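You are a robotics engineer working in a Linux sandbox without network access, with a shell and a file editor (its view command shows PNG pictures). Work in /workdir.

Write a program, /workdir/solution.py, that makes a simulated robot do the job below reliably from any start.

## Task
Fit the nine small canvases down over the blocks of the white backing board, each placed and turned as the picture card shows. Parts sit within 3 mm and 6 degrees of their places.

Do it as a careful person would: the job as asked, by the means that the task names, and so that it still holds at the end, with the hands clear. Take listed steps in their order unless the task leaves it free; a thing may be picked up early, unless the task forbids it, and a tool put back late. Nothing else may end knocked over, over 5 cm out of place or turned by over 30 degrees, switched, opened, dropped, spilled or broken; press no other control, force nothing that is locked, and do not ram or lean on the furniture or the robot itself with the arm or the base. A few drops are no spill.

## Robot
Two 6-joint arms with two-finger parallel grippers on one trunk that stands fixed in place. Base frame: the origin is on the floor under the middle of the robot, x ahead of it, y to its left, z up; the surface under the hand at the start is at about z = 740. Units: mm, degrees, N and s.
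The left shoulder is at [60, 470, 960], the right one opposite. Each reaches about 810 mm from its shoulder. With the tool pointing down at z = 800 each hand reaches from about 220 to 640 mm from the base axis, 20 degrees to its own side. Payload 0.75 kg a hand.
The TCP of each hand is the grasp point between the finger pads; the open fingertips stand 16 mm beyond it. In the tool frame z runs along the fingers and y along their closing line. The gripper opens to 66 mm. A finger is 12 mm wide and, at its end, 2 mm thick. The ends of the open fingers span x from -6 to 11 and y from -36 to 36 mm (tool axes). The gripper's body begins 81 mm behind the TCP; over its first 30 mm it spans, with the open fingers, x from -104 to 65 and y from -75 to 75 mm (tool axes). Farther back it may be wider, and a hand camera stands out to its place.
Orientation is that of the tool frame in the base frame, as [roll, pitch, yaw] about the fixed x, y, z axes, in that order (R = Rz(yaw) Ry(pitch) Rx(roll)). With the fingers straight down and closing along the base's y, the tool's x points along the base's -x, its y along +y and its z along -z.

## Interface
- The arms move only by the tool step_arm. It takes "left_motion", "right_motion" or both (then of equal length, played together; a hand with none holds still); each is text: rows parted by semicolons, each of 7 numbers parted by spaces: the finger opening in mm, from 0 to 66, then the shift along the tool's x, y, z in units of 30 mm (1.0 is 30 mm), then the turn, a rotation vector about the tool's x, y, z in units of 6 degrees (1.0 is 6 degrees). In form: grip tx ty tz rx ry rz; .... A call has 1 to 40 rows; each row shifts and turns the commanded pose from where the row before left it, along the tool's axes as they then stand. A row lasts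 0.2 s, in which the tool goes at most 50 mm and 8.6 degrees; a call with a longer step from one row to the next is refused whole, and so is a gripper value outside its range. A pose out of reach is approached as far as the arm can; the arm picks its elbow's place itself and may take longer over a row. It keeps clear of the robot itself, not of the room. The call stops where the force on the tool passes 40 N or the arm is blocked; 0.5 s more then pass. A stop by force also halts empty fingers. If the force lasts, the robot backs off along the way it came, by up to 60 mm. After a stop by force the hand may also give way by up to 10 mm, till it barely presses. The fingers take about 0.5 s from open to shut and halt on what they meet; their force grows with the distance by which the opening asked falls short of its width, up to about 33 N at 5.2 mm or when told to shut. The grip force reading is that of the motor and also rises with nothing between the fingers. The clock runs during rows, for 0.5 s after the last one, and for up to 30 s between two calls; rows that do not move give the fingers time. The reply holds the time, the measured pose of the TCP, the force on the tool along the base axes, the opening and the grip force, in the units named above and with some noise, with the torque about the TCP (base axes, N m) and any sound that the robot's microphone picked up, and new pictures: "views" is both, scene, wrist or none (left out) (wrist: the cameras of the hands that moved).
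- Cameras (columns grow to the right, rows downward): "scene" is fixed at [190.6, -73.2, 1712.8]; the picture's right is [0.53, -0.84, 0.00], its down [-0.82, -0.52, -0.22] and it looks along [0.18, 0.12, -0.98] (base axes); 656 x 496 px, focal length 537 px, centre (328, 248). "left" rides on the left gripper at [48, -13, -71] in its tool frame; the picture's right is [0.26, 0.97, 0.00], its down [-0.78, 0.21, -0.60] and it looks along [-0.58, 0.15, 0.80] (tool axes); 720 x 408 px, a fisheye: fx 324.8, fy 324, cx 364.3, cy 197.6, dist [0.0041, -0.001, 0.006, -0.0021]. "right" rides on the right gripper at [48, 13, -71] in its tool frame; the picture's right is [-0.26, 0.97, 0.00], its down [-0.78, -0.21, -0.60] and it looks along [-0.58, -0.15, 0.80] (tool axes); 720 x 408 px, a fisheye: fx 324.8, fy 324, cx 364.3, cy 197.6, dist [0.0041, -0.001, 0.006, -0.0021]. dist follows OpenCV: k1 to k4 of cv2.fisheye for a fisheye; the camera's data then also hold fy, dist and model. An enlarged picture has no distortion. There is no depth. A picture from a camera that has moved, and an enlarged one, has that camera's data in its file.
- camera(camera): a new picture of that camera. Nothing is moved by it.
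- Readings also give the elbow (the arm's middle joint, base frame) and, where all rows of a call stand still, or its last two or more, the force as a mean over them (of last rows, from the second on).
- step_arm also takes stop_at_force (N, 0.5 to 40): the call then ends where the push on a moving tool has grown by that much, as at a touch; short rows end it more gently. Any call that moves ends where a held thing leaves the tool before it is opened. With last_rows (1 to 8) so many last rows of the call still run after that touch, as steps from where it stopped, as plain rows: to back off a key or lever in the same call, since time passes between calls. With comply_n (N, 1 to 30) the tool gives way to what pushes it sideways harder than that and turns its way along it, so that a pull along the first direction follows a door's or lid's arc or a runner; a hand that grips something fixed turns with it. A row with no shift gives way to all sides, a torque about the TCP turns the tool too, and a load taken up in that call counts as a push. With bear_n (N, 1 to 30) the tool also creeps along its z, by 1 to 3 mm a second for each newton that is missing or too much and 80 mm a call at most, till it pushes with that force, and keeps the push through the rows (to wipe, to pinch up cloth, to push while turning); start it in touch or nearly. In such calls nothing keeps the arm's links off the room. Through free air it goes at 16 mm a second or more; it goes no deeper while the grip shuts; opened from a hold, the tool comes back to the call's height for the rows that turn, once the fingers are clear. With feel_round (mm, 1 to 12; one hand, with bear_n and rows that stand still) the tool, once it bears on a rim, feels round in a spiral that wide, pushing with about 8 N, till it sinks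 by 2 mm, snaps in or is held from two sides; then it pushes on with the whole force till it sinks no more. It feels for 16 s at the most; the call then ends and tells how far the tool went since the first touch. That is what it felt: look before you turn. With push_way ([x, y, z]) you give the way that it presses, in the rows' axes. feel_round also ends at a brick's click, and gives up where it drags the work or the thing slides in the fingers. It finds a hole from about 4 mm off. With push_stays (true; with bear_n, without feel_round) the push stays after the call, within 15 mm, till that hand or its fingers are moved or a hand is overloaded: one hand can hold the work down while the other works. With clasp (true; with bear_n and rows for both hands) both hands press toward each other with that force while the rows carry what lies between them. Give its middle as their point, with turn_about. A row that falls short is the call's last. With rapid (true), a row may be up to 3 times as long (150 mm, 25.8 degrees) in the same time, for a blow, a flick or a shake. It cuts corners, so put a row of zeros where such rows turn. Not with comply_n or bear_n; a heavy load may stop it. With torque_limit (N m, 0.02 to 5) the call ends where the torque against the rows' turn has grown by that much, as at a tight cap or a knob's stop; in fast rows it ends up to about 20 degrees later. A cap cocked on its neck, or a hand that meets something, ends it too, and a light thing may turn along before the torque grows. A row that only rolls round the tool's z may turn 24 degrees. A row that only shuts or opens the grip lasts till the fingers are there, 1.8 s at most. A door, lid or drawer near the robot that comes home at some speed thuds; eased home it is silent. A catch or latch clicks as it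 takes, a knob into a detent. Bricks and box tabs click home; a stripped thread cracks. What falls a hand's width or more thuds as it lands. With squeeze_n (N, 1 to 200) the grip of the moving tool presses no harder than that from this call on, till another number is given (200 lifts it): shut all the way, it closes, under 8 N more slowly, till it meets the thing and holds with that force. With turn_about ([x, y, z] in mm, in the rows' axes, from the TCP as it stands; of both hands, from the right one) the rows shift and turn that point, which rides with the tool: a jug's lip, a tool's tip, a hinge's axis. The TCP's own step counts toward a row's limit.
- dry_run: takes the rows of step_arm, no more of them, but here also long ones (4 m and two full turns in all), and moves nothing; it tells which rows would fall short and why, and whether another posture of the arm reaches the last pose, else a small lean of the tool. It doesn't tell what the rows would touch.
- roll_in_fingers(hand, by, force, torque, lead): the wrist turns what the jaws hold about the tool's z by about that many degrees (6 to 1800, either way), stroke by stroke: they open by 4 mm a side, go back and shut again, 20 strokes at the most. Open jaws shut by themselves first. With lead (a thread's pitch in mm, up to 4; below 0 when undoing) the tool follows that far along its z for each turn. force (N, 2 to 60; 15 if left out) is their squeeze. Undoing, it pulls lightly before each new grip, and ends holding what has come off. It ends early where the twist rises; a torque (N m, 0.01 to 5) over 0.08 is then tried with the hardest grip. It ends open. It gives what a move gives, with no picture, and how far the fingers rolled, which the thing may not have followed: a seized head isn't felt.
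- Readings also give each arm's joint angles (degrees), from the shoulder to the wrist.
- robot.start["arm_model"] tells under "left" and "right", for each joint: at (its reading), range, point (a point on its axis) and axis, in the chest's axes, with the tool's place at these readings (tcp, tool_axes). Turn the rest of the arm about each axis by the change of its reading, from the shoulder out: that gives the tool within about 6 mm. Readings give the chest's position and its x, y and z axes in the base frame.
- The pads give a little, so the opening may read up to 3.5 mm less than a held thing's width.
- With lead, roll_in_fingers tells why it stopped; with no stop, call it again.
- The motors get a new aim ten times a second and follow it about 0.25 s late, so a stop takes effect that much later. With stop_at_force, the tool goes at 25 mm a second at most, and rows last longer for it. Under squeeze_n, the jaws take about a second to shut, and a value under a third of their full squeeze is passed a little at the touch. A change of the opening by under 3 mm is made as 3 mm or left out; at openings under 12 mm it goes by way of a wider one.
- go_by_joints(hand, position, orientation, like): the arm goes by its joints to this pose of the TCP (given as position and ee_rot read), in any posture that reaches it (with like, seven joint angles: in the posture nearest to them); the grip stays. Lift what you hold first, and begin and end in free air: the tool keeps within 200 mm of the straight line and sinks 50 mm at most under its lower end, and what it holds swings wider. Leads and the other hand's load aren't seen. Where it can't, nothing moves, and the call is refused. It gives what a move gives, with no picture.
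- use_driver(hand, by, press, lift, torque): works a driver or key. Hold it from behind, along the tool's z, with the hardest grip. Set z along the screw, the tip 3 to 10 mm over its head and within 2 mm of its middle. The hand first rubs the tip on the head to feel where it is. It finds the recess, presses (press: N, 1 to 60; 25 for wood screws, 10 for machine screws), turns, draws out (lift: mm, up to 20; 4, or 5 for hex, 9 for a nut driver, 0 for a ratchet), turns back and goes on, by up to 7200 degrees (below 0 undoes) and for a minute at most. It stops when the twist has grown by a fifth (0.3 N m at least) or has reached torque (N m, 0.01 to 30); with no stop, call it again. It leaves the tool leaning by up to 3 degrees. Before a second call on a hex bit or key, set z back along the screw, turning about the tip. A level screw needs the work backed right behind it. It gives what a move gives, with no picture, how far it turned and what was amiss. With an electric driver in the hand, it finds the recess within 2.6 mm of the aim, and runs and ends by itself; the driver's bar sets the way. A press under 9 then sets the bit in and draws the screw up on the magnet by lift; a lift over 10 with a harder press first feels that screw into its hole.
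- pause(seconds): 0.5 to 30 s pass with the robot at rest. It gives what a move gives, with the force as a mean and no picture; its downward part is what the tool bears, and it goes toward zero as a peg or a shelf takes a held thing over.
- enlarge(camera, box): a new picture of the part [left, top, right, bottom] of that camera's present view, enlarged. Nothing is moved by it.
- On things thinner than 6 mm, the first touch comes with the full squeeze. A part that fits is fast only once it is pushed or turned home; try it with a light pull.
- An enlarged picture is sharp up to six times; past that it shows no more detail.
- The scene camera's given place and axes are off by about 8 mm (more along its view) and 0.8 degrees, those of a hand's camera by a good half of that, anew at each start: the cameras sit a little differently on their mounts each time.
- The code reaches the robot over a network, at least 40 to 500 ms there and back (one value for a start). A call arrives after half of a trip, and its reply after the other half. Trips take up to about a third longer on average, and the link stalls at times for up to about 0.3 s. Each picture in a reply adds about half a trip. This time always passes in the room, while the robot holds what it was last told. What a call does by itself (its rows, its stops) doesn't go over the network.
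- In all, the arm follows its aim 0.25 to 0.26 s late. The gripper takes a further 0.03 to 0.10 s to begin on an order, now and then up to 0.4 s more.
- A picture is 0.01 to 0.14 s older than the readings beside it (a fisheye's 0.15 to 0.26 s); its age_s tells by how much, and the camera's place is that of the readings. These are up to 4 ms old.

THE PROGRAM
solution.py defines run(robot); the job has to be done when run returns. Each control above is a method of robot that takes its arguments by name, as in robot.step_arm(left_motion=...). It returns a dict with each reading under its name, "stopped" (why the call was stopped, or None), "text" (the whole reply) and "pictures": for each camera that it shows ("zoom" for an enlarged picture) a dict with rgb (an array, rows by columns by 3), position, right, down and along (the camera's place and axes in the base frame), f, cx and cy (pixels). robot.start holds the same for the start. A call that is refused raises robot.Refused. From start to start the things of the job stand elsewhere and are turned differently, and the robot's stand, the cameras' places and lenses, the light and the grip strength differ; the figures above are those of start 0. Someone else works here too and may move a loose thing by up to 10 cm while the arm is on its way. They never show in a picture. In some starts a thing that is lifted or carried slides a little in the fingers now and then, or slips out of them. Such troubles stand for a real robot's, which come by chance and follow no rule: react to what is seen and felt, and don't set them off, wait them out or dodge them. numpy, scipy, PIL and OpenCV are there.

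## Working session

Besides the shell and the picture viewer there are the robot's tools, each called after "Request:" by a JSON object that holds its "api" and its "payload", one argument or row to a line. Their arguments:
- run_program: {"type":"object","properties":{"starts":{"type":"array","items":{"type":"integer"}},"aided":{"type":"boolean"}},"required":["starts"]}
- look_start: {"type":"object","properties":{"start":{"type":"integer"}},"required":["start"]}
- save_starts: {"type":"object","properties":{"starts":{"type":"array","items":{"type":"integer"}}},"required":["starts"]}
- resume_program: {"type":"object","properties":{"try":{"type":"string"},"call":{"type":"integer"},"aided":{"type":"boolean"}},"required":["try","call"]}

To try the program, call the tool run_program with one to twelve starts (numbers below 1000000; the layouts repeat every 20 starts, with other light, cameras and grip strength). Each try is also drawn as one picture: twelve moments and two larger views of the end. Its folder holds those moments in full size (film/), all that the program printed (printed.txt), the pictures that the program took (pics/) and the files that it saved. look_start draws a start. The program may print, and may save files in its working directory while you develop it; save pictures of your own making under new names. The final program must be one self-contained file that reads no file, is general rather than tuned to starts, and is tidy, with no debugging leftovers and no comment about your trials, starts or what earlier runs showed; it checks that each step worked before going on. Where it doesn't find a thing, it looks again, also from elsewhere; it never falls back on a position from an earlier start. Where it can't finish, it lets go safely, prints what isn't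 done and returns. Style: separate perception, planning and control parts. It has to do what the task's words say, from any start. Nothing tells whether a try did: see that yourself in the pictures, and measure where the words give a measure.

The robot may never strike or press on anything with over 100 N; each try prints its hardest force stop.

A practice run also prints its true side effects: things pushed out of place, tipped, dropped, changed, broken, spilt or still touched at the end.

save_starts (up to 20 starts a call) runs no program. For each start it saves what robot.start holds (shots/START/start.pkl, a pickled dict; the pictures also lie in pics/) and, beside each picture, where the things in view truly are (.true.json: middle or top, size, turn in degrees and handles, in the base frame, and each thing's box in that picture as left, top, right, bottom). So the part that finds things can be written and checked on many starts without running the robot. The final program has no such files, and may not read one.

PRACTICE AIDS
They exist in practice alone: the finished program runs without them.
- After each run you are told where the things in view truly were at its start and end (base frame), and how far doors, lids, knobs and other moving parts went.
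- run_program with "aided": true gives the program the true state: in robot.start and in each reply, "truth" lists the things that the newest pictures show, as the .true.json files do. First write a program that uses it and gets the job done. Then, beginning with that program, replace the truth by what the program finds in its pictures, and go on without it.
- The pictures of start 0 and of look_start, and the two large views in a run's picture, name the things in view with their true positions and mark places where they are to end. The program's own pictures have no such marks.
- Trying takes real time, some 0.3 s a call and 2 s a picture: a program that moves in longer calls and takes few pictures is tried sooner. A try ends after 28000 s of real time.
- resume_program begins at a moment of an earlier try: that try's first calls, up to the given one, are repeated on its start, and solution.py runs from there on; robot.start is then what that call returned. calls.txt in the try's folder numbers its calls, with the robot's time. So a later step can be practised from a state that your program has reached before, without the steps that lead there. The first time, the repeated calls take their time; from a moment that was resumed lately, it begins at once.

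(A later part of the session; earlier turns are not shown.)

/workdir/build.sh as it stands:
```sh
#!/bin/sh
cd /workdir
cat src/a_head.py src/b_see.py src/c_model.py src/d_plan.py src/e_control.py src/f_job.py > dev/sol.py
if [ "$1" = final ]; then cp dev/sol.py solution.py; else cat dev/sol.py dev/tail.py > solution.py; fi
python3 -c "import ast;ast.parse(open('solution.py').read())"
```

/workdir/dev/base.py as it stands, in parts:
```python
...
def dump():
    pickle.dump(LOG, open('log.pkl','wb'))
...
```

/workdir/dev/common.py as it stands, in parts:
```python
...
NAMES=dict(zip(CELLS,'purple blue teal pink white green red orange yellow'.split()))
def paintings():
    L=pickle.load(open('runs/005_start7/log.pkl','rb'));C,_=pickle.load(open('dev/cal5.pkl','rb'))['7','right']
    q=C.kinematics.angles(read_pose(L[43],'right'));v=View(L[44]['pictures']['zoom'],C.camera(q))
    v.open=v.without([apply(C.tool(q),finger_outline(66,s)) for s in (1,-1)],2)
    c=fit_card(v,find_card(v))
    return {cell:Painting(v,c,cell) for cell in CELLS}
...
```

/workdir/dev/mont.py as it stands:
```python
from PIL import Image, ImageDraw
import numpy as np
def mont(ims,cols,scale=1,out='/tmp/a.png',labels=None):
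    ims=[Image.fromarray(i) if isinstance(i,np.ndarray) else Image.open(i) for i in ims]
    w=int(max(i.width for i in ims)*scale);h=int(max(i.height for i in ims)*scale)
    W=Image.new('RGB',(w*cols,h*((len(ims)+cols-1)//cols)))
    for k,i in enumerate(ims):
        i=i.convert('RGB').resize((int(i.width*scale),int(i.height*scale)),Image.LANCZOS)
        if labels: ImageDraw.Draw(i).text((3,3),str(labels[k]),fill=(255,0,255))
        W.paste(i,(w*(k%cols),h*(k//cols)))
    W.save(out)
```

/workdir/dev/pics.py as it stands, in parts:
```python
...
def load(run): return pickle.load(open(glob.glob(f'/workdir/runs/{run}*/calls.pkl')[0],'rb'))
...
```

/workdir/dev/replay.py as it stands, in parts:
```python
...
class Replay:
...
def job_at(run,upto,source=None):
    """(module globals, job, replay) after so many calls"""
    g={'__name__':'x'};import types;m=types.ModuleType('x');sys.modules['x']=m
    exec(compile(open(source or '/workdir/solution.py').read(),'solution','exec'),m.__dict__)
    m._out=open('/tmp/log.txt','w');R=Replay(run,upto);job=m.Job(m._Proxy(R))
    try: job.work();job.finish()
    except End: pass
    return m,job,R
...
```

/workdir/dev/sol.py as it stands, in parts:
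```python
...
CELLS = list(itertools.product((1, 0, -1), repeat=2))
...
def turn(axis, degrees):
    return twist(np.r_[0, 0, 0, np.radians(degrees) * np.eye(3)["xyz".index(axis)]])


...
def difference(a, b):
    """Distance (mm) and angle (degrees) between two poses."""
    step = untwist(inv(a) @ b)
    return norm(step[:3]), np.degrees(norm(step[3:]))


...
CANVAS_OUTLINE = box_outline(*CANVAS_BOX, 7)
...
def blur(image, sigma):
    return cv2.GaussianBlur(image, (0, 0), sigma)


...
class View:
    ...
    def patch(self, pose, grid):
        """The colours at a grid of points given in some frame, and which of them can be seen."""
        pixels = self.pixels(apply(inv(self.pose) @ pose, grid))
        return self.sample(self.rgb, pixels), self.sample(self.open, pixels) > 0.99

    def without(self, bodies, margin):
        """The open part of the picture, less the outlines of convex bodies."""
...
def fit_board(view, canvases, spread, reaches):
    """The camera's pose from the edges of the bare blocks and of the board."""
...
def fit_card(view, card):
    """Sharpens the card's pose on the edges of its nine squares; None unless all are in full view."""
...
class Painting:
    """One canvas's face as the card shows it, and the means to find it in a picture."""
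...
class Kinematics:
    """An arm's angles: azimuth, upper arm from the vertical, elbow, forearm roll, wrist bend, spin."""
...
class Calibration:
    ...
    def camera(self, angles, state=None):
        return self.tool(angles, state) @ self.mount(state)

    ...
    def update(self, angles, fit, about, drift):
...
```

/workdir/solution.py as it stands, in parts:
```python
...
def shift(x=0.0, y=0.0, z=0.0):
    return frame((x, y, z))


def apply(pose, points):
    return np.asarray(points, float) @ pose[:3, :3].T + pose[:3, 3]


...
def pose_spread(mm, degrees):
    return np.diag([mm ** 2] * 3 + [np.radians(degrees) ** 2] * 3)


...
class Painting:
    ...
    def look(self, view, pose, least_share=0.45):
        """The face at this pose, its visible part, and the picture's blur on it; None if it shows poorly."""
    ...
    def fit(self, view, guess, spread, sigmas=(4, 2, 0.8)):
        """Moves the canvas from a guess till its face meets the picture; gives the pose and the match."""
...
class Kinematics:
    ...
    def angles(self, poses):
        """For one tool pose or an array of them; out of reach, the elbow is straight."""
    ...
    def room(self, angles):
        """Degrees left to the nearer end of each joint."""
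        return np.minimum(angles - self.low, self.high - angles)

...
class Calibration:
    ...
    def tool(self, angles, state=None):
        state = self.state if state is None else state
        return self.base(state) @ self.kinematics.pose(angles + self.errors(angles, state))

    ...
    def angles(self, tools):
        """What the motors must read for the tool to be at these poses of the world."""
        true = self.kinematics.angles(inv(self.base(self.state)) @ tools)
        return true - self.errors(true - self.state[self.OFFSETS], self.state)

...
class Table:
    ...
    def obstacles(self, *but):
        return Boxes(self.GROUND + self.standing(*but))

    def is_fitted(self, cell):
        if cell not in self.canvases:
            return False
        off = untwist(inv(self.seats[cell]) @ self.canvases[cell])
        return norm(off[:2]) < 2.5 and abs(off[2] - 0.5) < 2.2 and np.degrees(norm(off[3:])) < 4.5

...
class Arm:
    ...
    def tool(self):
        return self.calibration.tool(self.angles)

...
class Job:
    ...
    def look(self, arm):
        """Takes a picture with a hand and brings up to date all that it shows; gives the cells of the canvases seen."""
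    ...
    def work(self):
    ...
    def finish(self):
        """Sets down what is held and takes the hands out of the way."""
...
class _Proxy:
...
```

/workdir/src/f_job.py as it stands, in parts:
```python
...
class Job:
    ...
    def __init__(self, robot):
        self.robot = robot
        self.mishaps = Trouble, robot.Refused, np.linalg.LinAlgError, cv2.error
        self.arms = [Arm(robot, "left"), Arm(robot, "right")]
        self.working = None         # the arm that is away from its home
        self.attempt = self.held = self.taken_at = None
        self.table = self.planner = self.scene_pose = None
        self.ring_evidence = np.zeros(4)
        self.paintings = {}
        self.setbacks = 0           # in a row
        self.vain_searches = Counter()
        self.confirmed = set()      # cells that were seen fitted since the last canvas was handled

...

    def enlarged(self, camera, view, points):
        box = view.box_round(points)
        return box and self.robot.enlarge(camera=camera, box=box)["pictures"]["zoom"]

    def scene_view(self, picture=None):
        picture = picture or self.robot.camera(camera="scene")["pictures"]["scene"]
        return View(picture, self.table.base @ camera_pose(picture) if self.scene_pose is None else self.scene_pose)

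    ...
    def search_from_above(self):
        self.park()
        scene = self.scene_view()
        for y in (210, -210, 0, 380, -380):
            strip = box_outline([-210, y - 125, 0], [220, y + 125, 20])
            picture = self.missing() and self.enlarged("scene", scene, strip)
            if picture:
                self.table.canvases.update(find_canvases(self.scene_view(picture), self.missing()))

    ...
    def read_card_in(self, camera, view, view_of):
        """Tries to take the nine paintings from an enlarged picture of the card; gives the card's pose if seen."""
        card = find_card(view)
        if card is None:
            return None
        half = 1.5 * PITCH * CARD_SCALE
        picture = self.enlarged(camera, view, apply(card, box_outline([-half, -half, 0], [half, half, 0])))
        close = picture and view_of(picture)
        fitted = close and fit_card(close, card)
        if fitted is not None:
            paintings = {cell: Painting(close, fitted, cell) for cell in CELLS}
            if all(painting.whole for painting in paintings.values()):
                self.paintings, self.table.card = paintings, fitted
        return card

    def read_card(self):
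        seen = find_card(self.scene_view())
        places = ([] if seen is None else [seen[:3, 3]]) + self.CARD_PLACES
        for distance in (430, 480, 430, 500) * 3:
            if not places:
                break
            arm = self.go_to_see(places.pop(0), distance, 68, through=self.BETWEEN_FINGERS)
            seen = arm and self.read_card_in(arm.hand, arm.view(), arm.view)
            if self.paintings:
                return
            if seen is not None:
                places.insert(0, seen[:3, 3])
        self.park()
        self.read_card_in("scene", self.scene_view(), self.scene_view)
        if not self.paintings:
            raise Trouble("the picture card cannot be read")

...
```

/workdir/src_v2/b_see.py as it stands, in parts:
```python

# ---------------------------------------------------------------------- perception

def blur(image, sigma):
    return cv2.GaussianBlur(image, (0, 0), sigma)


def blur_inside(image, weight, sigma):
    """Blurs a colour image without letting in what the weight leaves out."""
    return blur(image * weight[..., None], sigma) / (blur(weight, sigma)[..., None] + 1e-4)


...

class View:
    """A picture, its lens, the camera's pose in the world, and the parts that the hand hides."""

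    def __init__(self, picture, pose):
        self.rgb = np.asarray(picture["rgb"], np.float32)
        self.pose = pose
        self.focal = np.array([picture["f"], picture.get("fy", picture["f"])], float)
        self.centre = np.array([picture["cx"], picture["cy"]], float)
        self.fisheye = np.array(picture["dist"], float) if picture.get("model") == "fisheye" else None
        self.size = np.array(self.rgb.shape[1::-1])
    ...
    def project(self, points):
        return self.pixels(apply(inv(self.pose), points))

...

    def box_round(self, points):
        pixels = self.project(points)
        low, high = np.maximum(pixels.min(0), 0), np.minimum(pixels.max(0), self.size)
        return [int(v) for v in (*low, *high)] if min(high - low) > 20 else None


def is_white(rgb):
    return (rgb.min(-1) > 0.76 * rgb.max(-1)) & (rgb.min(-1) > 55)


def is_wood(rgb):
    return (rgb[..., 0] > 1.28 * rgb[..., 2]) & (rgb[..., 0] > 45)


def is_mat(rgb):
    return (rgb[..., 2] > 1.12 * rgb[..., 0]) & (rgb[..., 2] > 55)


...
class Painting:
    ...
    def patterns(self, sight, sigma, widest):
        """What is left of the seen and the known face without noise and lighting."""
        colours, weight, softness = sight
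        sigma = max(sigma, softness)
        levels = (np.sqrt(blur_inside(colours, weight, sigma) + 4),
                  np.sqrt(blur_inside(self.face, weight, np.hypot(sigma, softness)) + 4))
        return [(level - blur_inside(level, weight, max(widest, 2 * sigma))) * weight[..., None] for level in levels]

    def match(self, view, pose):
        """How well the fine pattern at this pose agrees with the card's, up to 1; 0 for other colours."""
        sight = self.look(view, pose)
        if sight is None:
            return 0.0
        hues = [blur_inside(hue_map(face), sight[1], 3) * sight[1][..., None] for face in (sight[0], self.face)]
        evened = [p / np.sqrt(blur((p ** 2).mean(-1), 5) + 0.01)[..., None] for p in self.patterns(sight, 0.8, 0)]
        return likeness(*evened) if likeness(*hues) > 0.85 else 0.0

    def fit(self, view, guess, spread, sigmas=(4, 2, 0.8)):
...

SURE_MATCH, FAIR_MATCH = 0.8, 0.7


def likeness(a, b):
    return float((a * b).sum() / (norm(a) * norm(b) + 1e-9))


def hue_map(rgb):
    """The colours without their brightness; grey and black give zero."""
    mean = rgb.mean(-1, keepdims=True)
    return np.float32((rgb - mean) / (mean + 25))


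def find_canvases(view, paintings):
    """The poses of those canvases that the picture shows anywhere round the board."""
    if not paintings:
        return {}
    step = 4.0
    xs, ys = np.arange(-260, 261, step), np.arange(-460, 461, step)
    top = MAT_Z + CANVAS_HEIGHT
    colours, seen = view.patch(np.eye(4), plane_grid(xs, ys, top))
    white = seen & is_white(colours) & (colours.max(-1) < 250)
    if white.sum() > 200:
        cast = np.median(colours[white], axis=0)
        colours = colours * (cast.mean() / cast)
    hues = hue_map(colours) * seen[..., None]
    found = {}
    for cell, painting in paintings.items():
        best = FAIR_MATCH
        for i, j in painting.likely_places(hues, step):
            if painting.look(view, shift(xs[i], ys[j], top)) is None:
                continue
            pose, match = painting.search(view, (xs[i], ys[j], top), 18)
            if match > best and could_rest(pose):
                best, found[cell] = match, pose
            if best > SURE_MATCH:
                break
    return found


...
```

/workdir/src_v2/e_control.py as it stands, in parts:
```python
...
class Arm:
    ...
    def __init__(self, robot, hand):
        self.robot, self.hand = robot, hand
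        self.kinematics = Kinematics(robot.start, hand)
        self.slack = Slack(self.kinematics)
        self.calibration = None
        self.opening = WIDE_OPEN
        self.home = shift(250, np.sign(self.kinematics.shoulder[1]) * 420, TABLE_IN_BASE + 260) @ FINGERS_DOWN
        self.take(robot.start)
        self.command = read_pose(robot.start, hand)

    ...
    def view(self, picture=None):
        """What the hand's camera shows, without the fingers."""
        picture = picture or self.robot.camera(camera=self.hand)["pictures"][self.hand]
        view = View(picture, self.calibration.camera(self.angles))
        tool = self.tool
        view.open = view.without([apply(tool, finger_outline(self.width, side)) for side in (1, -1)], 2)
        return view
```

```bash
cd /workdir/dev && cat > t26.py <<'E'
from replay import *
import multiprocessing as mp
def one(a):
    run,k=a
    m,job,R=job_at(run,k,f'/workdir/runs/{run}/solution.py')
    np=m.np
    h=job.held;arm=h.arm;out=[]
    pose=job.table.seats[h.cell]
    for stop in (pose,pose@m.shift(z=40)):
        out.append(arm.kinematics.room(arm.calibration.angles(stop@h.grasp)))
    outline=m.apply(pose@h.grasp,job.planner.OUTLINES[m.RELEASE]);ob=job.table.obstacles(h.cell)
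    beyond = abs(ob.into[:, :3, :3] @ outline.T + ob.into[:, :3, 3:]) - ob.half[..., None]
    d=(m.norm(np.maximum(beyond, 0), axis=1) + np.minimum(beyond.max(1), 0))
    i,j=np.unravel_index(d.argmin(),d.shape)
    return f'{run} {k} {h.cell} room {out} gap {d.min():.1f} box {i} at {np.linalg.inv(ob.into[i])[:3,3]} pt {job.planner.OUTLINES[m.RELEASE][j]}'
with mp.Pool(6) as p:
    for r in p.map(one,[('015_start117',79),('015_start117',98),('015_start117',117),('015_start100',203),('015_start116',242),('015_start111',183)]): print(r)
E
nproc; python3 t26.py 2>&1 | grep -v Setback; grep -v "board \|settle\|touch" ../runs/015_start117/log.txt | sed -n '/^\[126\]/,/^\[165\]/p' | cut -c1-200
```

```text
2
015_start117 79 (1, 0) room [array([120.3,   1.9,  12.3, 129. ,  37.7,  70.2]), array([120.3,   6.1,  12.9, 130.7,  40.3,  67.3])] gap 3.7 box 2 at [  0.   0. -25.] pt [ -4.  -32.5  16. ]
015_start117 98 (1, 0) room [array([120.2,   2.3,  13.1, 128.6,  37.2,  70.1]), array([120.2,   6.6,  13.8, 130.4,  39.8,  67.1])] gap 5.1 box 2 at [  0.   0. -25.] pt [-4.  32.5 16. ]
015_start117 117 (1, 0) room [array([120.4,   2.3,  12.8, 129.1,  37.3,  69.8]), array([120.4,   6.5,  13.5, 130.8,  40. ,  66.8])] gap 5.7 box 2 at [  0.   0. -25.] pt [ -4.  -32.5  16. ]
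015_start100 203 (-1, 0) room [array([112.4,   2.9,   2.1, 173. ,  38.5,  21.6]), array([112.4,   4.5,  -2.4, 173. ,  32.5,  21.7])] gap 7.4 box 20 at [-0.4 -0.1  8.8] pt [12.8 36.2  6. ]
015_start116 242 (0, 1) room [array([128. ,  30.4,  60.1, 158.4,  26.5,  53.6]), array([128. ,  34.8,  59.3, 159.9,  31.5,  51.5])] gap 2.5 box 2 at [  0.   0. -25.] pt [ -4.  -32.5  16. ]
015_start111 183 (0, -1) room [array([134. ,   2.1,   9.6, 139.1,  38.9,  60.6]), array([134. ,   6. ,   9.6, 140.6,  42.1,  58. ])] gap 2.4 box 22 at [68.4 -1.1  9.5] pt [-12.5 -42.1 -10. ]
[126]   saw blue [-35.6 220.3  10. ] yaw 60.1 slope 0.1 moved 0.1 0.2 match 0.98
[126] PICK left blue [-35.6 220.3  10. ] yaw 60.1 slope 0.1 tip [-15.    0.  -12.1] lean 8.0 roll 0.0 side 180.0 t 224.5
[135]   hold tip [-13.8   0.  -12. ] lean 8.6 roll -0.1 side -180.0 | was tip [-14.1  -0.2 -11.9] lean 8.3 roll 0.0 side -179.8 w 49.3 match 0.97
[135]  DOWN blue REST [-70. 150.   9.] yaw 75.0 slope 0.0
[142]   saw blue [-70.  149.6  10. ] yaw 75.0 slope 0.4 moved 1.0 0.6 match 0.98
[142] PICK right blue [-70.  149.6  10. ] yaw 75.0 slope 0.4 tip [-15.   0.  -9.] lean 38.0 roll 0.0 side 180.0 t 249.5
[154]   hold tip [-17.    0.3 -11.1] lean 37.4 roll -0.6 side -179.1 | was tip [-16.6   0.7 -11. ] lean 37.7 roll -0.4 side -179.6 w 49.3 match 0.98
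[154]  EASE blue
[156]  DOWN blue SEAT
[163]   saw blue [1.2 1.2 0.8] yaw 0.1 slope 0.5 moved 0.0 0.0 match 0.95
[163] PICK right purple [ -24.7 -223.5   10.6] yaw 5.7 slope 0.3 tip [  0.   0. -13.] lean -0.0 roll 0.0 side -0.0 t 292.4
[165]   LOST purple [ -24.7 -223.5   10.6] yaw 5.7 slope 0.3
```

```bash
cd /workdir/dev && cat > t27.py <<'E'
import glob,pickle,cv2,numpy as np
np.set_printoptions(precision=2,suppress=True,linewidth=200)
def chroma(px): 
    px=px.reshape(-1,3).astype(float); return np.median(px[:,[0,2]]/np.maximum(px[:,1:2],1),0)
def grey(rgb,lo=60,sat=0.6):
    rgb=cv2.blur(rgb.astype(np.float32),(5,5)).reshape(-1,3)
    ok=(rgb.max(1)<245)&(rgb.min(1)>sat*rgb.max(1))&(rgb.min(1)>lo)
    px=rgb[ok]; return chroma(px)
def grey2(rgb):
    rgb=cv2.blur(rgb.astype(np.float32),(5,5)).reshape(-1,3)
    ok=(rgb.max(1)<245)&(rgb.min(1)>0.65*rgb.max(1))&(rgb.min(1)>60)&(rgb[:,2]<1.08*rgb[:,0])
    return chroma(rgb[ok])
def bright(rgb):
    rgb=cv2.blur(rgb.astype(np.float32),(5,5)).reshape(-1,3)
    px=rgb[(rgb.max(1)<250)]; lv=px.min(1); px=px[lv>=np.percentile(lv,95)]; return chroma(px)
E=[]
for d in sorted(glob.glob('/workdir/runs/01[45]_*')):
    s,c=pickle.load(open(d+'/calls.pkl','rb'))
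    P=[(cam,kw.get('camera'),cv2.imdecode(p['rgb'],1)) for n,kw,r in c[:80] for cam,p in r['pictures'].items()]
    for hand in ('left','right','scene'):
        z=[p for cam,k,p in P if cam=='zoom' and k==hand][:1]
        if not z: continue
        st=np.asarray(s['pictures'][hand]['rgb']);t=bright(z[0])
        E.append((hand=='scene',[grey(st)/t,grey(st,15)/t,grey2(st)/t]))
for sc in (0,1):
    e=np.array([x for k,x in E if k==sc]);print(e.mean(0).ravel(),'\n',e.min(0).ravel(),'\n',e.max(0).ravel())
E
python3 t27.py
```

```text
[0.98 1.03 1.01 1.   1.   1.  ] 
 [0.95 1.   0.99 0.99 0.98 0.99] 
 [1.   1.12 1.03 1.02 1.02 1.03]
[0.99 1.02 0.99 1.02 0.99 1.01] 
 [0.98 1.   0.98 1.   0.98 1.  ] 
 [1.01 1.04 1.01 1.03 1.01 1.03]
```

```bash
cd /workdir && python3 - <<'E'
def sub(p,a,b,n=1):
    s=open(p).read(); assert s.count(a)>=1,(p,a); assert n==0 or s.count(a)==n,(p,a,s.count(a)); open(p,'w').write(s.replace(a,b))
B,D,E_,F='src/b_see.py','src/d_plan.py','src/e_control.py','src/f_job.py'
sub(B,'''class View:
''','''class Camera:
    """Takes pictures and rids them of their colour cast, which shows in the grey things of its first picture."""

    def __init__(self, robot, name):
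        self.robot, self.name = robot, name
        rgb = blur(np.asarray(robot.start["pictures"][name]["rgb"], np.float32), 1.5).reshape(-1, 3)
        grey = rgb[(rgb.min(1) > np.maximum(0.6 * rgb.max(1), 15)) & (rgb.max(1) < 245)]
        cast = np.median(grey / grey[:, 1:2], axis=0) if len(grey) else np.ones(3)
        self.gains = cast.max() / cast

    def balanced(self, picture):
        return {**picture, "rgb": np.minimum(picture["rgb"] * self.gains, 255)}

    def picture(self):
        return self.balanced(self.robot.camera(camera=self.name)["pictures"][self.name])

    def enlarged(self, view, points):
        """A picture of that part of the view where the points lie; None if they lie outside it."""
        pixels = view.project(points)
        low, high = np.maximum(pixels.min(0), 0), np.minimum(pixels.max(0), view.size)
        if min(high - low) < 20:
            return None
        reply = self.robot.enlarge(camera=self.name, box=[int(value) for value in (*low, *high)])
        return self.balanced(reply["pictures"]["zoom"])


class View:
''')
s=open(B).read(); i=s.index('\n    def box_round'); j=s.index('\n\ndef is_white'); open(B,'w').write(s[:i]+s[j:])
sub(B,'''    white = seen & is_white(colours) & (colours.max(-1) < 250)
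    if white.sum() > 200:
        cast = np.median(colours[white], axis=0)
        colours = colours * (cast.mean() / cast)
''','')
sub(E_,'''        self.kinematics = Kinematics(robot.start, hand)
''','''        self.camera = Camera(robot, hand)
        self.kinematics = Kinematics(robot.start, hand)
''')
sub(E_,'''        picture = picture or self.robot.camera(camera=self.hand)["pictures"][self.hand]
        view = View(picture, self.calibration.camera(self.angles))
''','''        view = View(picture or self.camera.picture(), self.calibration.camera(self.angles))
''')
sub(F,'''        self.robot = robot
        self.mishaps''','''        self.scene = Camera(robot, "scene")
        self.mishaps''')
sub(F,'''    def enlarged(self, camera, view, points):
        box = view.box_round(points)
        return box and self.robot.enlarge(camera=camera, box=box)["pictures"]["zoom"]

''','')
sub(F,'''picture or self.robot.camera(camera="scene")["pictures"]["scene"]''','picture or self.scene.picture()')
sub(F,'''self.robot.camera(camera="scene")["pictures"]["scene"]''','self.scene.picture()')
sub(F,'self.enlarged("scene", ','self.scene.enlarged(',2)
sub(F,'self.enlarged(camera, view,','camera.enlarged(view,')
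sub(F,'self.read_card_in(arm.hand,','self.read_card_in(arm.camera,')
sub(F,'self.read_card_in("scene",','self.read_card_in(self.scene,')
E
./build.sh; cat dev/stats.py | head -60; cat dev/t22.py | head -40
```

```text
import sys,pickle,glob,types,numpy as np
from replay import *
from numpy.linalg import inv,norm
def collect(run):
    m=types.ModuleType('x');sys.modules['x']=m
    d=glob.glob(f'/workdir/runs/{run}*')[0]
    exec(compile(open(d+'/solution.py').read(),'solution','exec'),m.__dict__)
    m._out=open('/dev/null','w');R=Replay(run);job=m.Job(m._Proxy(R));rec=[]
    f=m.Job.follow_canvas
    def g(s,v,c):
        e=s.table.canvases[c];P=s.paintings[c];fitted=s.table.is_fitted(c)
        dist=norm(e[:3,3]-v.pose[:3,3]);sight=P.look(v,e,0.6)
        if dist<290 and sight:
            p,mt=P.fit(v,e,m.pose_spread(4,4))
            rec.append(dict(k=R.k,kind='fitted' if fitted else 'loose',cell=c,cam=v.pose.copy(),expected=e,pose=p,match=mt,share=sight[1].mean(),seat=s.table.seats[c],board=job.arms and last[0]))
        return f(s,v,c)
    m.Job.follow_canvas=g
    last=[0];fb=m.fit_board
    def fb2(*a):
        r=fb(*a);last[0]=r and len(r.matched);return r
    m.fit_board=fb2
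    ch=m.Job.check_hold
    def ch2(s,v):
        ch(s,v);h=s.held;p=h.arm.tool@inv(h.grasp);P=s.paintings[h.cell]
        rec.append(dict(k=R.k,kind='held',cell=h.cell,cam=v.pose.copy(),pose=p,match=P.match(v,p),share=P.look(v,p)[1].mean()))
    m.Job.check_hold=ch2
    try: job.work();job.finish()
    except End: print('ended early',R.k)
    pickle.dump((rec,{c:p.sharp for c,p in job.paintings.items()}),open(d+'/rec.pkl','wb'))
for r in sys.argv[1:]: collect(r)
from common import *
R=[]
for f in sorted(glob.glob(f'runs/{sys.argv[1] if "sys" in dir() else "014"}*/rec.pkl')):
    for r in pickle.load(open(f,'rb'))[0]: r['run']=f.split('/')[1];R.append(r)
for c in CELLS:
    for kind in('held','near','far'):
        m=np.array([r['match'] for r in R if r['cell']==c and r['share']>.85 and (kind=='held')==(r['kind']=='held') and (kind=='held' or (kind=='near')==(norm(r['pose'][:3,3]-r['cam'][:3,3])<160))])
        print(f"{NAMES[c]:7}" if kind=='held' else '',kind,len(m),np.percentile(m,[0,10,50]),end=' ')
    print()
for r in R:
    if r['match']<.72 and r['share']>.85: print(r['run'],r['k'],NAMES[r['cell']],r['kind'],round(r['match'],2),round(r['share'],2),round(norm(r['pose'][:3,3]-r['cam'][:3,3])))
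A=[]
for r in R:
    if r['kind']=='fitted' and r['match']>.85 and r['share']>.85 and (r['board'] or 0)>120:
        ray=r['pose'][:3,3]-r['cam'][:3,3];e=r['pose'][:3,3]-r['seat'][:3,3]
        h=unit(ray*[1,1,0]);A.append((norm(ray),e@h,e[2],norm(ray[:2]),ray[2]))
A=np.array(A)
for lo,hi in((0,130),(130,160),(160,200),(200,290)):
    B=A[(A[:,0]>lo)&(A[:,0]<=hi)];print(lo,hi,len(B),'mean',B.mean(0),'sd',B.std(0)[1:3])
```

Request:
{"api": "save_starts", "payload": {
  "starts": [200,201,202,203,204,205,206,207,208,209,210,211,212,213,214,215,216,217,218,219]
}}

```text
shots/200: start.pkl, pics/000_scene.true.json, pics/000_right.true.json, pics/000_left.true.json
shots/201: start.pkl, pics/000_scene.true.json, pics/000_right.true.json, pics/000_left.true.json
shots/202: start.pkl, pics/000_scene.true.json, pics/000_right.true.json, pics/000_left.true.json
shots/203: start.pkl, pics/000_scene.true.json, pics/000_right.true.json, pics/000_left.true.json
shots/204: start.pkl, pics/000_scene.true.json, pics/000_right.true.json, pics/000_left.true.json
shots/205: start.pkl, pics/000_scene.true.json, pics/000_right.true.json, pics/000_left.true.json
shots/206: start.pkl, pics/000_scene.true.json, pics/000_right.true.json, pics/000_left.true.json
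shots/207: start.pkl, pics/000_scene.true.json, pics/000_right.true.json, pics/000_left.true.json
shots/208: start.pkl, pics/000_scene.true.json, pics/000_right.true.json, pics/000_left.true.json
shots/209: start.pkl, pics/000_scene.true.json, pics/000_right.true.json, pics/000_left.true.json
shots/210: start.pkl, pics/000_scene.true.json, pics/000_right.true.json, pics/000_left.true.json
shots/211: start.pkl, pics/000_scene.true.json, pics/000_right.true.json, pics/000_left.true.json
shots/212: start.pkl, pics/000_scene.true.json, pics/000_right.true.json, pics/000_left.true.json
shots/213: start.pkl, pics/000_scene.true.json, pics/000_right.true.json, pics/000_left.true.json
shots/214: start.pkl, pics/000_scene.true.json, pics/000_right.true.json, pics/000_left.true.json
shots/215: start.pkl, pics/000_scene.true.json, pics/000_right.true.json, pics/000_left.true.json
shots/216: start.pkl, pics/000_scene.true.json, pics/000_right.true.json, pics/000_left.true.json
shots/217: start.pkl, pics/000_scene.true.json, pics/000_right.true.json, pics/000_left.true.json
shots/218: start.pkl, pics/000_scene.true.json, pics/000_right.true.json, pics/000_left.true.json
shots/219: start.pkl, pics/000_scene.true.json, pics/000_right.true.json, pics/000_left.true.json
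```

```bash
cd /workdir/dev && cat > bench_collect.py <<'E'
"""Records, for each run, the views and poses that its own program worked out."""
import sys,pickle,glob,types,numpy as np,multiprocessing as mp
from replay import *
from numpy.linalg import inv,norm
def collect(d):
    cv2.setNumThreads(1)
    m=types.ModuleType('x');sys.modules['x']=m
    exec(compile(open(d+'/solution.py').read(),'solution','exec'),m.__dict__)
    m.print=lambda *a,**k:None
    m._out=open('/dev/null','w');R=Replay(d.split('/')[-1]);job=m.Job(m._Proxy(R));rec=[];cards=[];boards=[]
    f=m.Job.follow_canvas
    pack=lambda v:np.packbits(v.open>0.5)
    def g(s,v,c):
        e=s.table.canvases[c];P=s.paintings[c]
        if norm(e[:3,3]-v.pose[:3,3])<290 and P.look(v,e,0.6):
            p,mt=P.fit(v,e,m.pose_spread(4,4))
            rec.append(dict(k=R.k,kind='fitted' if s.table.is_fitted(c) else 'loose',cell=c,cam=v.pose.copy(),expected=e,pose=p,match=mt,open=pack(v)))
        return f(s,v,c)
    m.Job.follow_canvas=g
    ch=m.Job.check_hold
    def ch2(s,v):
        h=s.held;e=h.arm.tool@inv(h.grasp);p,mt=s.paintings[h.cell].fit(v,e,m.pose_spread(4,6))
        rec.append(dict(k=R.k,kind='held',cell=h.cell,cam=v.pose.copy(),expected=e,pose=p,match=mt,open=pack(v)));ch(s,v)
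    m.Job.check_hold=ch2
    fc=m.fit_card
    def fc2(v,card):
        r=fc(v,card);cards.append(dict(k=R.k,cam=v.pose.copy(),guess=card,fit=r));return r
    m.fit_card=fc2
    fb=m.fit_board
    def fb2(v,canv,spread,reaches):
        canv=list(canv);r=fb(v,canv,spread,reaches)
        boards.append(dict(k=R.k,cam=v.pose.copy(),canv=canv,spread=spread,reaches=reaches,open=pack(v),fit=r and r.pose,n=r and len(r.matched)));return r
    m.fit_board=fb2
    try: job.work();job.finish()
    except End: print('ended early',d,R.k)
    pickle.dump(dict(rec=rec,cards=cards,boards=boards),open(d+'/bench.pkl','wb'))
if __name__=='__main__':
    with mp.Pool(2) as p: p.map(collect,[d for a in sys.argv[1:] for d in sorted(glob.glob(f'/workdir/runs/{a}*'))],1)
E
time python3 bench_collect.py 014 015
```

```text
real	5m10.979s
user	10m0.553s
sys	0m7.060s
```

```bash
cd /workdir && ls runs/01[45]*/bench.pkl | wc -l && grep -n "class Camera" -A28 src/b_see.py | head -40 && cat dev/common.py | head -30
```

```text
24
19:class Camera:
20-    """Takes pictures and rids them of their colour cast, which shows in the grey things of its first picture."""
21-
22-    def __init__(self, robot, name):
23-        self.robot, self.name = robot, name
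24-        rgb = blur(np.asarray(robot.start["pictures"][name]["rgb"], np.float32), 1.5).reshape(-1, 3)
25-        grey = rgb[(rgb.min(1) > np.maximum(0.6 * rgb.max(1), 15)) & (rgb.max(1) < 245)]
26-        cast = np.median(grey / grey[:, 1:2], axis=0) if len(grey) else np.ones(3)
27-        self.gains = cast.max() / cast
28-
29-    def balanced(self, picture):
30-        return {**picture, "rgb": np.minimum(picture["rgb"] * self.gains, 255)}
31-
32-    def picture(self):
33-        return self.balanced(self.robot.camera(camera=self.name)["pictures"][self.name])
34-
35-    def enlarged(self, view, points):
36-        """A picture of that part of the view where the points lie; None if they lie outside it."""
37-        pixels = view.project(points)
38-        low, high = np.maximum(pixels.min(0), 0), np.minimum(pixels.max(0), view.size)
39-        if min(high - low) < 20:
40-            return None
41-        reply = self.robot.enlarge(camera=self.name, box=[int(value) for value in (*low, *high)])
42-        return self.balanced(reply["pictures"]["zoom"])
43-
44-
45-class View:
46-    """A picture, its lens, the camera's pose in the world, and the parts that the hand hides."""
47-
from sol import *
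import pickle,time,json,glob
from mont import mont
np.set_printoptions(precision=2,suppress=True,linewidth=200)
NAMES=dict(zip(CELLS,'purple blue teal pink white green red orange yellow'.split()))
def paintings():
    L=pickle.load(open('runs/005_start7/log.pkl','rb'));C,_=pickle.load(open('dev/cal5.pkl','rb'))['7','right']
    q=C.kinematics.angles(read_pose(L[43],'right'));v=View(L[44]['pictures']['zoom'],C.camera(q))
    v.open=v.without([apply(C.tool(q),finger_outline(66,s)) for s in (1,-1)],2)
    c=fit_card(v,find_card(v))
    return {cell:Painting(v,c,cell) for cell in CELLS}
def alltrue(s): return [t for c in('scene','left','right') for t in json.load(open(f'shots/{s}/pics/000_{c}.true.json'))['things']]
def truths(things):
    b=[t for t in things if t['name']=='backing board'][0]
    o=np.array([round((b['centre'][0]-10.5)/50)*50,b['centre'][1],761.])
    return o,{c:(np.array(t['centre'])-o,t['yaw'],t['tilt']) for c,n in NAMES.items() for t in things if t['name']==f'small {n} canvas'}
def err(p,t):
    return apply(p,[0,0,-9])-t[0],(np.degrees(np.arctan2(p[1,0],p[0,0]))-t[1]-90+180)%360-180,slope(p)-t[2]
```

```bash
cd /workdir/dev && cat > bench.py <<'E'
from common import *
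import types,multiprocessing as mp,sys
class Run:
    def __init__(s,d):
        s.d=d;s.start,s.calls=pickle.load(open(d+'/calls.pkl','rb'));s.__dict__.update(pickle.load(open(d+'/bench.pkl','rb')))
        s.cams={n:Camera(s,n) for n in('left','right','scene')}
    def view(s,r):
        n,kw,rep=s.calls[r['k']-1];(name,p),=rep['pictures'].items()
        v=View(s.cams[kw['camera']].balanced({**p,'rgb':cv2.imdecode(p['rgb'],1)}),r['cam'])
        if 'open' in r: v.open=np.float32(np.unpackbits(r['open'])[:v.open.size].reshape(v.open.shape))
        return v
    def paintings(s):
        for c in s.cards:
            v=s.view(c);f=fit_card(v,c['guess'])
            if f is not None: return {cell:Painting(v,f,cell) for cell in CELLS}
RUNS=[d[:-10] for d in sorted(glob.glob('/workdir/runs/*/bench.pkl'))]
def each(f,runs=None):
    with mp.Pool(2,cv2.setNumThreads,(1,)) as p: return p.map(f,runs or RUNS,1)
E
cat > t28.py <<'E'
from bench import *
def one(d):
    R=Run(d);W=[];M=[];H=[];n=[]
    for b in R.boards[:40]:
        if b['fit'] is None: continue
        v=R.view(b);f=fit_board(v,b['canv'],b['spread'],b['reaches']);n.append((len(f.matched) if f else 0)/max(b['n'],1) if b['n']>100 else 1)
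        v.pose=b['fit'];v.open=v.without([apply(p,CANVAS_OUTLINE) for p in b['canv']],3)
        def get(pts):
            c,s=v.patch(np.eye(4),np.array(pts,float)[None]);return c[s]
        if b['canv']: continue
        W+=list(get([[68*i+a,68*j+c,11] for i,j in CELLS for a in(-12,0,12) for c in(-12,0,12)]))
        H+=list(get([[34*i,34*j,0] for i in(-3,-1,1,3) for j in(-3,-1,1,3)]))
        M+=list(get([[-116,y,-9] for y in range(-60,61,10)]))
    W,M,H=map(np.array,(W,M,H))
    q=[2,10,50]
    return f"{d[-12:]} wood {np.percentile(W[:,0]/W[:,2],q)} mat {np.percentile(M[:,2]/M[:,0],q)} white {np.percentile(H.min(1)/H.max(1),q)} B/R {np.percentile(H[:,2]/H[:,0],[2,98])} n {np.percentile(n,[0,50,100])} card {[fit_card(R.view(c),c['guess']) is not None for c in R.cards][:2]}"
print('\n'.join(each(one)))
E
time python3 t28.py
```

```text
/014_start10 wood [1.41 1.57 1.78] mat [1.35 1.36 1.38] white [0.96 0.97 1.  ] B/R [0.97 1.04] n [0.97 1.   1.05] card [True]
/014_start11 wood [1.45 1.58 1.78] mat [1.36 1.37 1.39] white [0.96 0.97 1.  ] B/R [0.96 1.03] n [0.91 1.   1.07] card [True]
/014_start12 wood [1.45 1.62 1.84] mat [1.35 1.37 1.38] white [0.95 0.95 0.99] B/R [0.95 1.02] n [0.92 1.   1.07] card [True]
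/014_start14 wood [1.52 1.63 1.85] mat [1.35 1.36 1.38] white [0.94 0.95 0.98] B/R [0.96 1.07] n [0.99 1.01 1.07] card [True]
/014_start15 wood [1.23 1.39 1.76] mat [1.1  1.23 1.34] white [0.92 0.93 0.99] B/R [0.95 1.09] n [0.82 1.   1.08] card [True]
/014_start16 wood [1.48 1.58 1.83] mat [1.34 1.35 1.38] white [0.94 0.95 0.99] B/R [0.94 1.02] n [0.98 1.   1.04] card [True]
/014_start17 wood [1.5  1.62 1.83] mat [1.36 1.37 1.39] white [0.95 0.96 0.99] B/R [0.96 1.05] n [0.97 1.01 1.21] card [True]
/014_start18 wood [1.34 1.54 1.78] mat [1.35 1.35 1.38] white [0.93 0.96 0.98] B/R [0.96 1.07] n [0.99 1.03 1.28] card [True]
s/014_start3 wood [1.41 1.57 1.79] mat [1.35 1.35 1.37] white [0.93 0.95 0.98] B/R [0.96 1.07] n [0.99 1.   1.05] card [True]
s/014_start5 wood [1.45 1.59 1.82] mat [1.35 1.36 1.37] white [0.91 0.92 0.96] B/R [0.96 1.1 ] n [0.96 1.01 1.1 ] card [True]
s/014_start8 wood [1.46 1.55 1.8 ] mat [1.31 1.32 1.36] white [0.94 0.95 0.98] B/R [0.94 1.04] n [1.   1.01 1.11] card [True]
s/014_start9 wood [1.5  1.59 1.8 ] mat [1.33 1.35 1.38] white [0.94 0.96 0.99] B/R [0.94 1.01] n [0.97 1.   1.02] card [True]
015_start100 wood [1.35 1.53 1.81] mat [1.32 1.33 1.37] white [0.95 0.96 0.99] B/R [0.96 1.05] n [0.98 1.01 1.09] card [True]
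015_start102 wood [1.45 1.58 1.82] mat [1.34 1.35 1.37] white [0.96 0.97 0.99] B/R [0.96 1.03] n [0.91 1.   1.05] card [True]
015_start103 wood [1.39 1.57 1.78] mat [1.35 1.36 1.38] white [0.9  0.92 0.97] B/R [0.97 1.11] n [1.   1.01 1.06] card [True]
015_start104 wood [1.5  1.63 1.84] mat [1.37 1.38 1.41] white [0.94 0.95 0.99] B/R [0.96 1.06] n [0.99 1.03 1.18] card [True]
015_start107 wood [1.34 1.5  1.79] mat [1.36 1.37 1.39] white [0.94 0.96 0.99] B/R [0.96 1.06] n [1.   1.04 2.56] card [True, True]
015_start109 wood [1.33 1.54 1.78] mat [1.33 1.34 1.37] white [0.92 0.95 0.99] B/R [0.97 1.08] n [0.97 1.   1.07] card [True]
015_start111 wood [1.39 1.52 1.76] mat [1.32 1.34 1.38] white [0.95 0.97 1.  ] B/R [0.98 1.05] n [0.81 1.   1.08] card [True]
015_start113 wood [1.42 1.6  1.83] mat [1.33 1.35 1.37] white [0.96 0.96 0.99] B/R [0.96 1.02] n [0.95 1.   1.09] card [True]
015_start115 wood [1.48 1.59 1.82] mat [1.36 1.37 1.4 ] white [0.9  0.92 0.97] B/R [0.97 1.12] n [1.   1.06 1.47] card [True]
015_start116 wood [1.49 1.62 1.84] mat [1.38 1.39 1.42] white [0.9  0.91 0.98] B/R [0.97 1.11] n [1.   1.13 1.36] card [True]
015_start117 wood [1.44 1.56 1.8 ] mat [1.34 1.37 1.39] white [0.88 0.93 0.99] B/R [0.97 1.14] n [1.   1.19 1.42] card [True]
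015_start119 wood [1.36 1.57 1.81] mat [1.3  1.33 1.35] white [0.95 0.96 0.99] B/R [0.96 1.05] n [0.99 1.4  2.38] card [True]
real	0m33.942s
user	1m4.306s
sys	0m2.219s
```

```bash
cd /workdir && sed -i 's/rgb.min(-1) > 0.76 \* rgb.max(-1)/rgb.min(-1) > 0.8 * rgb.max(-1)/; s/rgb\[..., 0\] > 1.28 \* rgb\[..., 2\]/rgb[..., 0] > 1.22 * rgb[..., 2]/; s/rgb\[..., 2\] > 1.12 \* rgb\[..., 0\]/rgb[..., 2] > 1.13 * rgb[..., 0]/' src/b_see.py && ./build.sh && cd dev && cat > t29.py <<'E'
from bench import *
def parts(P,v,pose):
    sight=P.look(v,pose)
    if sight is None: return 0,0,0
    hues = [blur_inside(hue_map(face), sight[1], 3) * sight[1][..., None] for face in (sight[0], P.face)]
    evened = [p / np.sqrt(blur((p ** 2).mean(-1), 5) + 0.01)[..., None] for p in P.patterns(sight, 0.8, 0)]
    return likeness(*evened),likeness(*hues),sight[1].mean()
def one(d):
    R=Run(d);PS=R.paintings();out=[];rng=np.random.default_rng(0)
    for r in R.rec:
        v=R.view(r);P=PS[r['cell']]
        p,m=P.fit(v,r['expected'],pose_spread(4,6 if r['kind']=='held' else 4))
        o=dict(run=d[-12:],k=r['k'],cell=r['cell'],kind=r['kind'],dist=norm(p[:3,3]-v.pose[:3,3]),true=parts(P,v,p),old=r['match'],moved=difference(p,r['expected']))
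        if rng.random()<0.25:
            c=CELLS[rng.integers(9)];g=p@turn('z',90*rng.integers(c==r['cell'],4));q,_=PS[c].fit(v,g,pose_spread(6,12));o['false']=parts(PS[c],v,q);o['other']=c
        out.append(o)
    return out
pickle.dump(sum(each(one),[]),open('/tmp/t29.pkl','wb'))
E
time python3 t29.py; cat > t30.py <<'E'
from common import *
R=pickle.load(open('/tmp/t29.pkl','rb'))
for c in CELLS:
    print(f'{NAMES[c]:7}',end='')
    for kind in('held','near','far'):
        m=np.array([r['true'] for r in R if r['cell']==c and r['true'][2]>.85 and r['true'][0]>.6 and (kind=='held')==(r['kind']=='held') and (kind=='held' or (kind=='near')==(r['dist']<160))])
        print(kind,np.percentile(m[:,0],[0,10,50]),'hue',np.percentile(m[:,1],[0,10]),end=' ')
    print()
F=[r for r in R if 'false' in r];F.sort(key=lambda r:-r['false'][0]);print(len(F))
for r in F[:12]: print(r['run'],r['k'],NAMES[r['cell']],NAMES[r['other']],np.array(r['false']),round(r['dist']))
for r in R:
    if r['true'][2]>.85 and (r['true'][0]<.7 or r['true'][1]<.88): print(r['run'],r['k'],NAMES[r['cell']],r['kind'],np.array(r['true']),round(r['old'],2),round(r['dist']),np.array(r['moved']))
E
python3 t30.py
```

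```text
purple held [0.88 0.91 0.93] hue [0.97 0.98] near [0.88 0.95 0.97] hue [0.96 0.98] far [0.75 0.87 0.93] hue [0.9  0.98] 
blue   held [0.93 0.95 0.97] hue [0.95 0.98] near [0.93 0.97 0.98] hue [0.92 0.99] far [0.88 0.92 0.94] hue [0.94 0.99] 
teal   held [0.88 0.92 0.95] hue [0.97 0.98] near [0.94 0.96 0.97] hue [0.97 0.99] far [0.83 0.89 0.93] hue [0.99 0.99] 
pink   held [0.9  0.92 0.95] hue [0.96 0.97] near [0.9  0.97 0.98] hue [0.91 0.96] far [0.68 0.86 0.95] hue [0.46 0.91] 
white  held [0.84 0.89 0.94] hue [0.93 0.96] near [0.8  0.93 0.96] hue [0.93 0.97] far [0.73 0.83 0.91] hue [0.95 0.98] 
green  held [0.93 0.96 0.97] hue [0.91 0.97] near [0.94 0.97 0.98] hue [0.93 0.98] far [0.82 0.9  0.96] hue [0.83 0.98] 
red    held [0.89 0.9  0.92] hue [0.95 0.97] near [0.92 0.94 0.96] hue [0.97 0.98] far [0.8  0.87 0.92] hue [0.92 0.98] 
orange held [0.89 0.9  0.93] hue [0.95 0.99] near [0.93 0.96 0.97] hue [0.95 0.98] far [0.85 0.91 0.94] hue [0.81 0.97] 
yellow held [0.83 0.86 0.9 ] hue [0.89 0.97] near [0.85 0.9  0.93] hue [0.93 0.98] far [0.63 0.79 0.85] hue [0.73 0.97] 
622
015_start104 297 green green [0.32 0.81 0.91] 246
s/014_start9 184 blue pink [ 0.29 -0.11  1.  ] 285
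015_start103 91 purple purple [0.27 0.98 0.99] 262
/014_start11 172 red yellow [0.27 0.55 1.  ] 267
015_start107 556 white white [ 0.27 -0.81  1.  ] 219
015_start104 297 white white [0.26 0.28 1.  ] 220
/014_start18 249 white white [0.26 0.27 1.  ] 220
/014_start12 82 blue pink [ 0.25 -0.13  1.  ] 273
s/014_start3 106 red purple [ 0.25 -0.22  1.  ] 258
/014_start12 54 green purple [ 0.24 -0.61  0.79] 279
015_start116 190 teal yellow [ 0.23 -0.62  1.  ] 285
015_start104 78 yellow red [0.23 0.54 0.76] 225
/014_start10 62 teal loose [0.01 0.89 1.  ] 0.01 126 [7.39 2.96]
/014_start10 88 orange loose [0.85 0.86 0.97] 0.87 230 [0.95 0.33]
/014_start15 40 purple loose [0.07 0.84 1.  ] 0.0 121 [5.61 3.87]
/014_start15 85 green loose [0.82 0.83 1.  ] 0.0 192 [1.21 0.32]
/014_start15 164 blue fitted [0.24 0.98 1.  ] 0.0 277 [0. 0.]
/014_start15 171 purple fitted [0.44 0.98 1.  ] 0.0 282 [0. 0.]
/014_start17 188 pink loose [0.89 0.86 1.  ] 0.95 233 [1.59 1.23]
s/014_start8 179 red loose [ 0.06 -0.76  1.  ] 0.0 134 [12.07  4.14]
015_start100 104 green loose [ 0.04 -0.12  1.  ] 0.0 131 [9.07 2.4 ]
015_start107 201 yellow fitted [0.65 0.85 1.  ] 0.72 206 [0.73 0.36]
015_start107 577 orange fitted [0.86 0.81 0.97] 0.93 189 [1.55 0.26]
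015_start109 168 yellow loose [0.58 0.6  1.  ] 0.69 198 [1.39 0.51]
015_start109 168 pink fitted [0.68 0.46 1.  ] 0.0 277 [1.27 0.5 ]
015_start109 243 pink fitted [0.82 0.86 1.  ] 0.89 219 [0.76 0.62]
015_start111 154 pink loose [0.87 0.82 0.99] 0.92 258 [1.42 0.41]
015_start111 280 red held [0.1  0.84 0.97] 0.0 109 [2.01 8.7 ]
015_start113 157 yellow held [0.26 0.99 0.93] 0.26 81 [ 2.18 14.4 ]
015_start113 379 blue loose [0.05 0.91 1.  ] 0.05 277 [4.91 1.45]
015_start115 84 green loose [0.91 0.86 1.  ] 0.0 190 [1.22 0.42]
015_start117 40 green loose [0.91 0.86 1.  ] 0.93 184 [4.7  0.43]
015_start117 165 purple loose [0.07 0.7  1.  ] 0.0 120 [9.41 3.94]
015_start117 274 pink loose [0.9  0.85 1.  ] 0.95 197 [1.82 1.27]
015_start119 412 yellow fitted [0.63 0.73 0.97] 0.72 212 [1.59 0.4 ]
real	1m7.369s
user	2m6.006s
sys	0m4.866s
```

```bash
cd /workdir && python3 - <<'E'
def sub(p,a,b,n=1):
    s=open(p).read(); assert s.count(a)>=1,(p,a); assert n==0 or s.count(a)==n,(p,a,s.count(a)); open(p,'w').write(s.replace(a,b))
B='src/b_see.py'
sub(B,'''agrees with the card's, up to 1; 0 for other colours."""''','''agrees with the card's, up to 1."""''')
sub(B,'''        hues = [blur_inside(hue_map(face), sight[1], 3) * sight[1][..., None] for face in (sight[0], self.face)]
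        evened = [p / np.sqrt(blur((p ** 2).mean(-1), 5) + 0.01)[..., None] for p in self.patterns(sight, 0.8, 0)]
        return likeness(*evened) if likeness(*hues) > 0.85 else 0.0
''','''        a, b = (p / np.sqrt(blur((p ** 2).mean(-1), 5) + 0.01)[..., None] for p in self.patterns(sight, 0.8, 0))
        return float((a * b).sum() / (norm(a) * norm(b) + 1e-9))
''')
sub(B,'''SURE_MATCH, FAIR_MATCH = 0.8, 0.7


def likeness(a, b):
    return float((a * b).sum() / (norm(a) * norm(b) + 1e-9))


''','')
sub(B,'''# ---------------------------------------------------------------------- perception
''','''# ---------------------------------------------------------------------- perception

SURE_MATCH, FAIR_MATCH = 0.8, 0.66      # of a canvas's pattern with the card's

''')
E
./build.sh; cd dev; cat > t31.py <<'E'
from bench import *
def one(d):
    R=Run(d);PS=R.paintings();out=[];rng=np.random.default_rng(1)
    bs=[b for b in R.boards if len(b['canv'])>=8]
    for b in [bs[i] for i in rng.choice(len(bs),5,replace=False)]:
        v=R.view(b);known={r['cell']:r for r in R.rec if r['k']==b['k']}
        if known: v.pose=list(known.values())[-1]['cam']
        t=time.process_time();f=find_canvases(v,PS);t=time.process_time()-t
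        for c,p in f.items():
            near=min(b['canv'],key=lambda q:norm(q[:3,3]-p[:3,3]))
            out.append((d[-12:],b['k'],NAMES[c],round(PS[c].match(v,p),2),round(norm(p[:3,3]-v.pose[:3,3])),np.round(difference(p,near),1),round(float(PS[c].look(v,p)[1].mean()),2),t))
        for c,r in known.items():
            if c not in f and r['kind']!='held' and r['match']>.75 and PS[c].look(v,r['pose'],.9): out.append((d[-12:],b['k'],NAMES[c],-1,round(norm(r['pose'][:3,3]-v.pose[:3,3])),np.array([99,99]),1,t))
    return out
O=sum(each(one),[]);print(len(O),np.percentile([o[-1] for o in O],[50,100]))
for o in O:
    if o[5][0]>6 or o[5][1]>5: print(o[:-1])
E
time python3 t31.py
```

```text
272 [4.53 8.62]
('/014_start16', 143, 'blue', -1, 280, array([99, 99]), 1)
('/014_start16', 136, 'blue', 0.88, 276, array([8.6, 0.9]), 0.81)
('/014_start16', 136, 'yellow', 0.8, 256, array([6.2, 0.7]), 1.0)
('/014_start16', 136, 'white', -1, 280, array([99, 99]), 1)
('/014_start17', 188, 'pink', -1, 233, array([99, 99]), 1)
('s/014_start5', 142, 'red', 0.91, 330, array([6.3, 0.6]), 1.0)
('015_start104', 297, 'green', 0.89, 251, array([6.6, 0.5]), 0.83)
('015_start107', 556, 'teal', 0.89, 285, array([6.8, 0.4]), 1.0)
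('015_start109', 243, 'blue', -1, 286, array([99, 99]), 1)
('015_start111', 173, 'red', -1, 272, array([99, 99]), 1)
('015_start115', 309, 'teal', 0.88, 302, array([13.1,  1. ]), 0.65)
('015_start119', 313, 'pink', -1, 228, array([99, 99]), 1)
real	5m17.525s
user	10m11.125s
sys	0m1.076s
```

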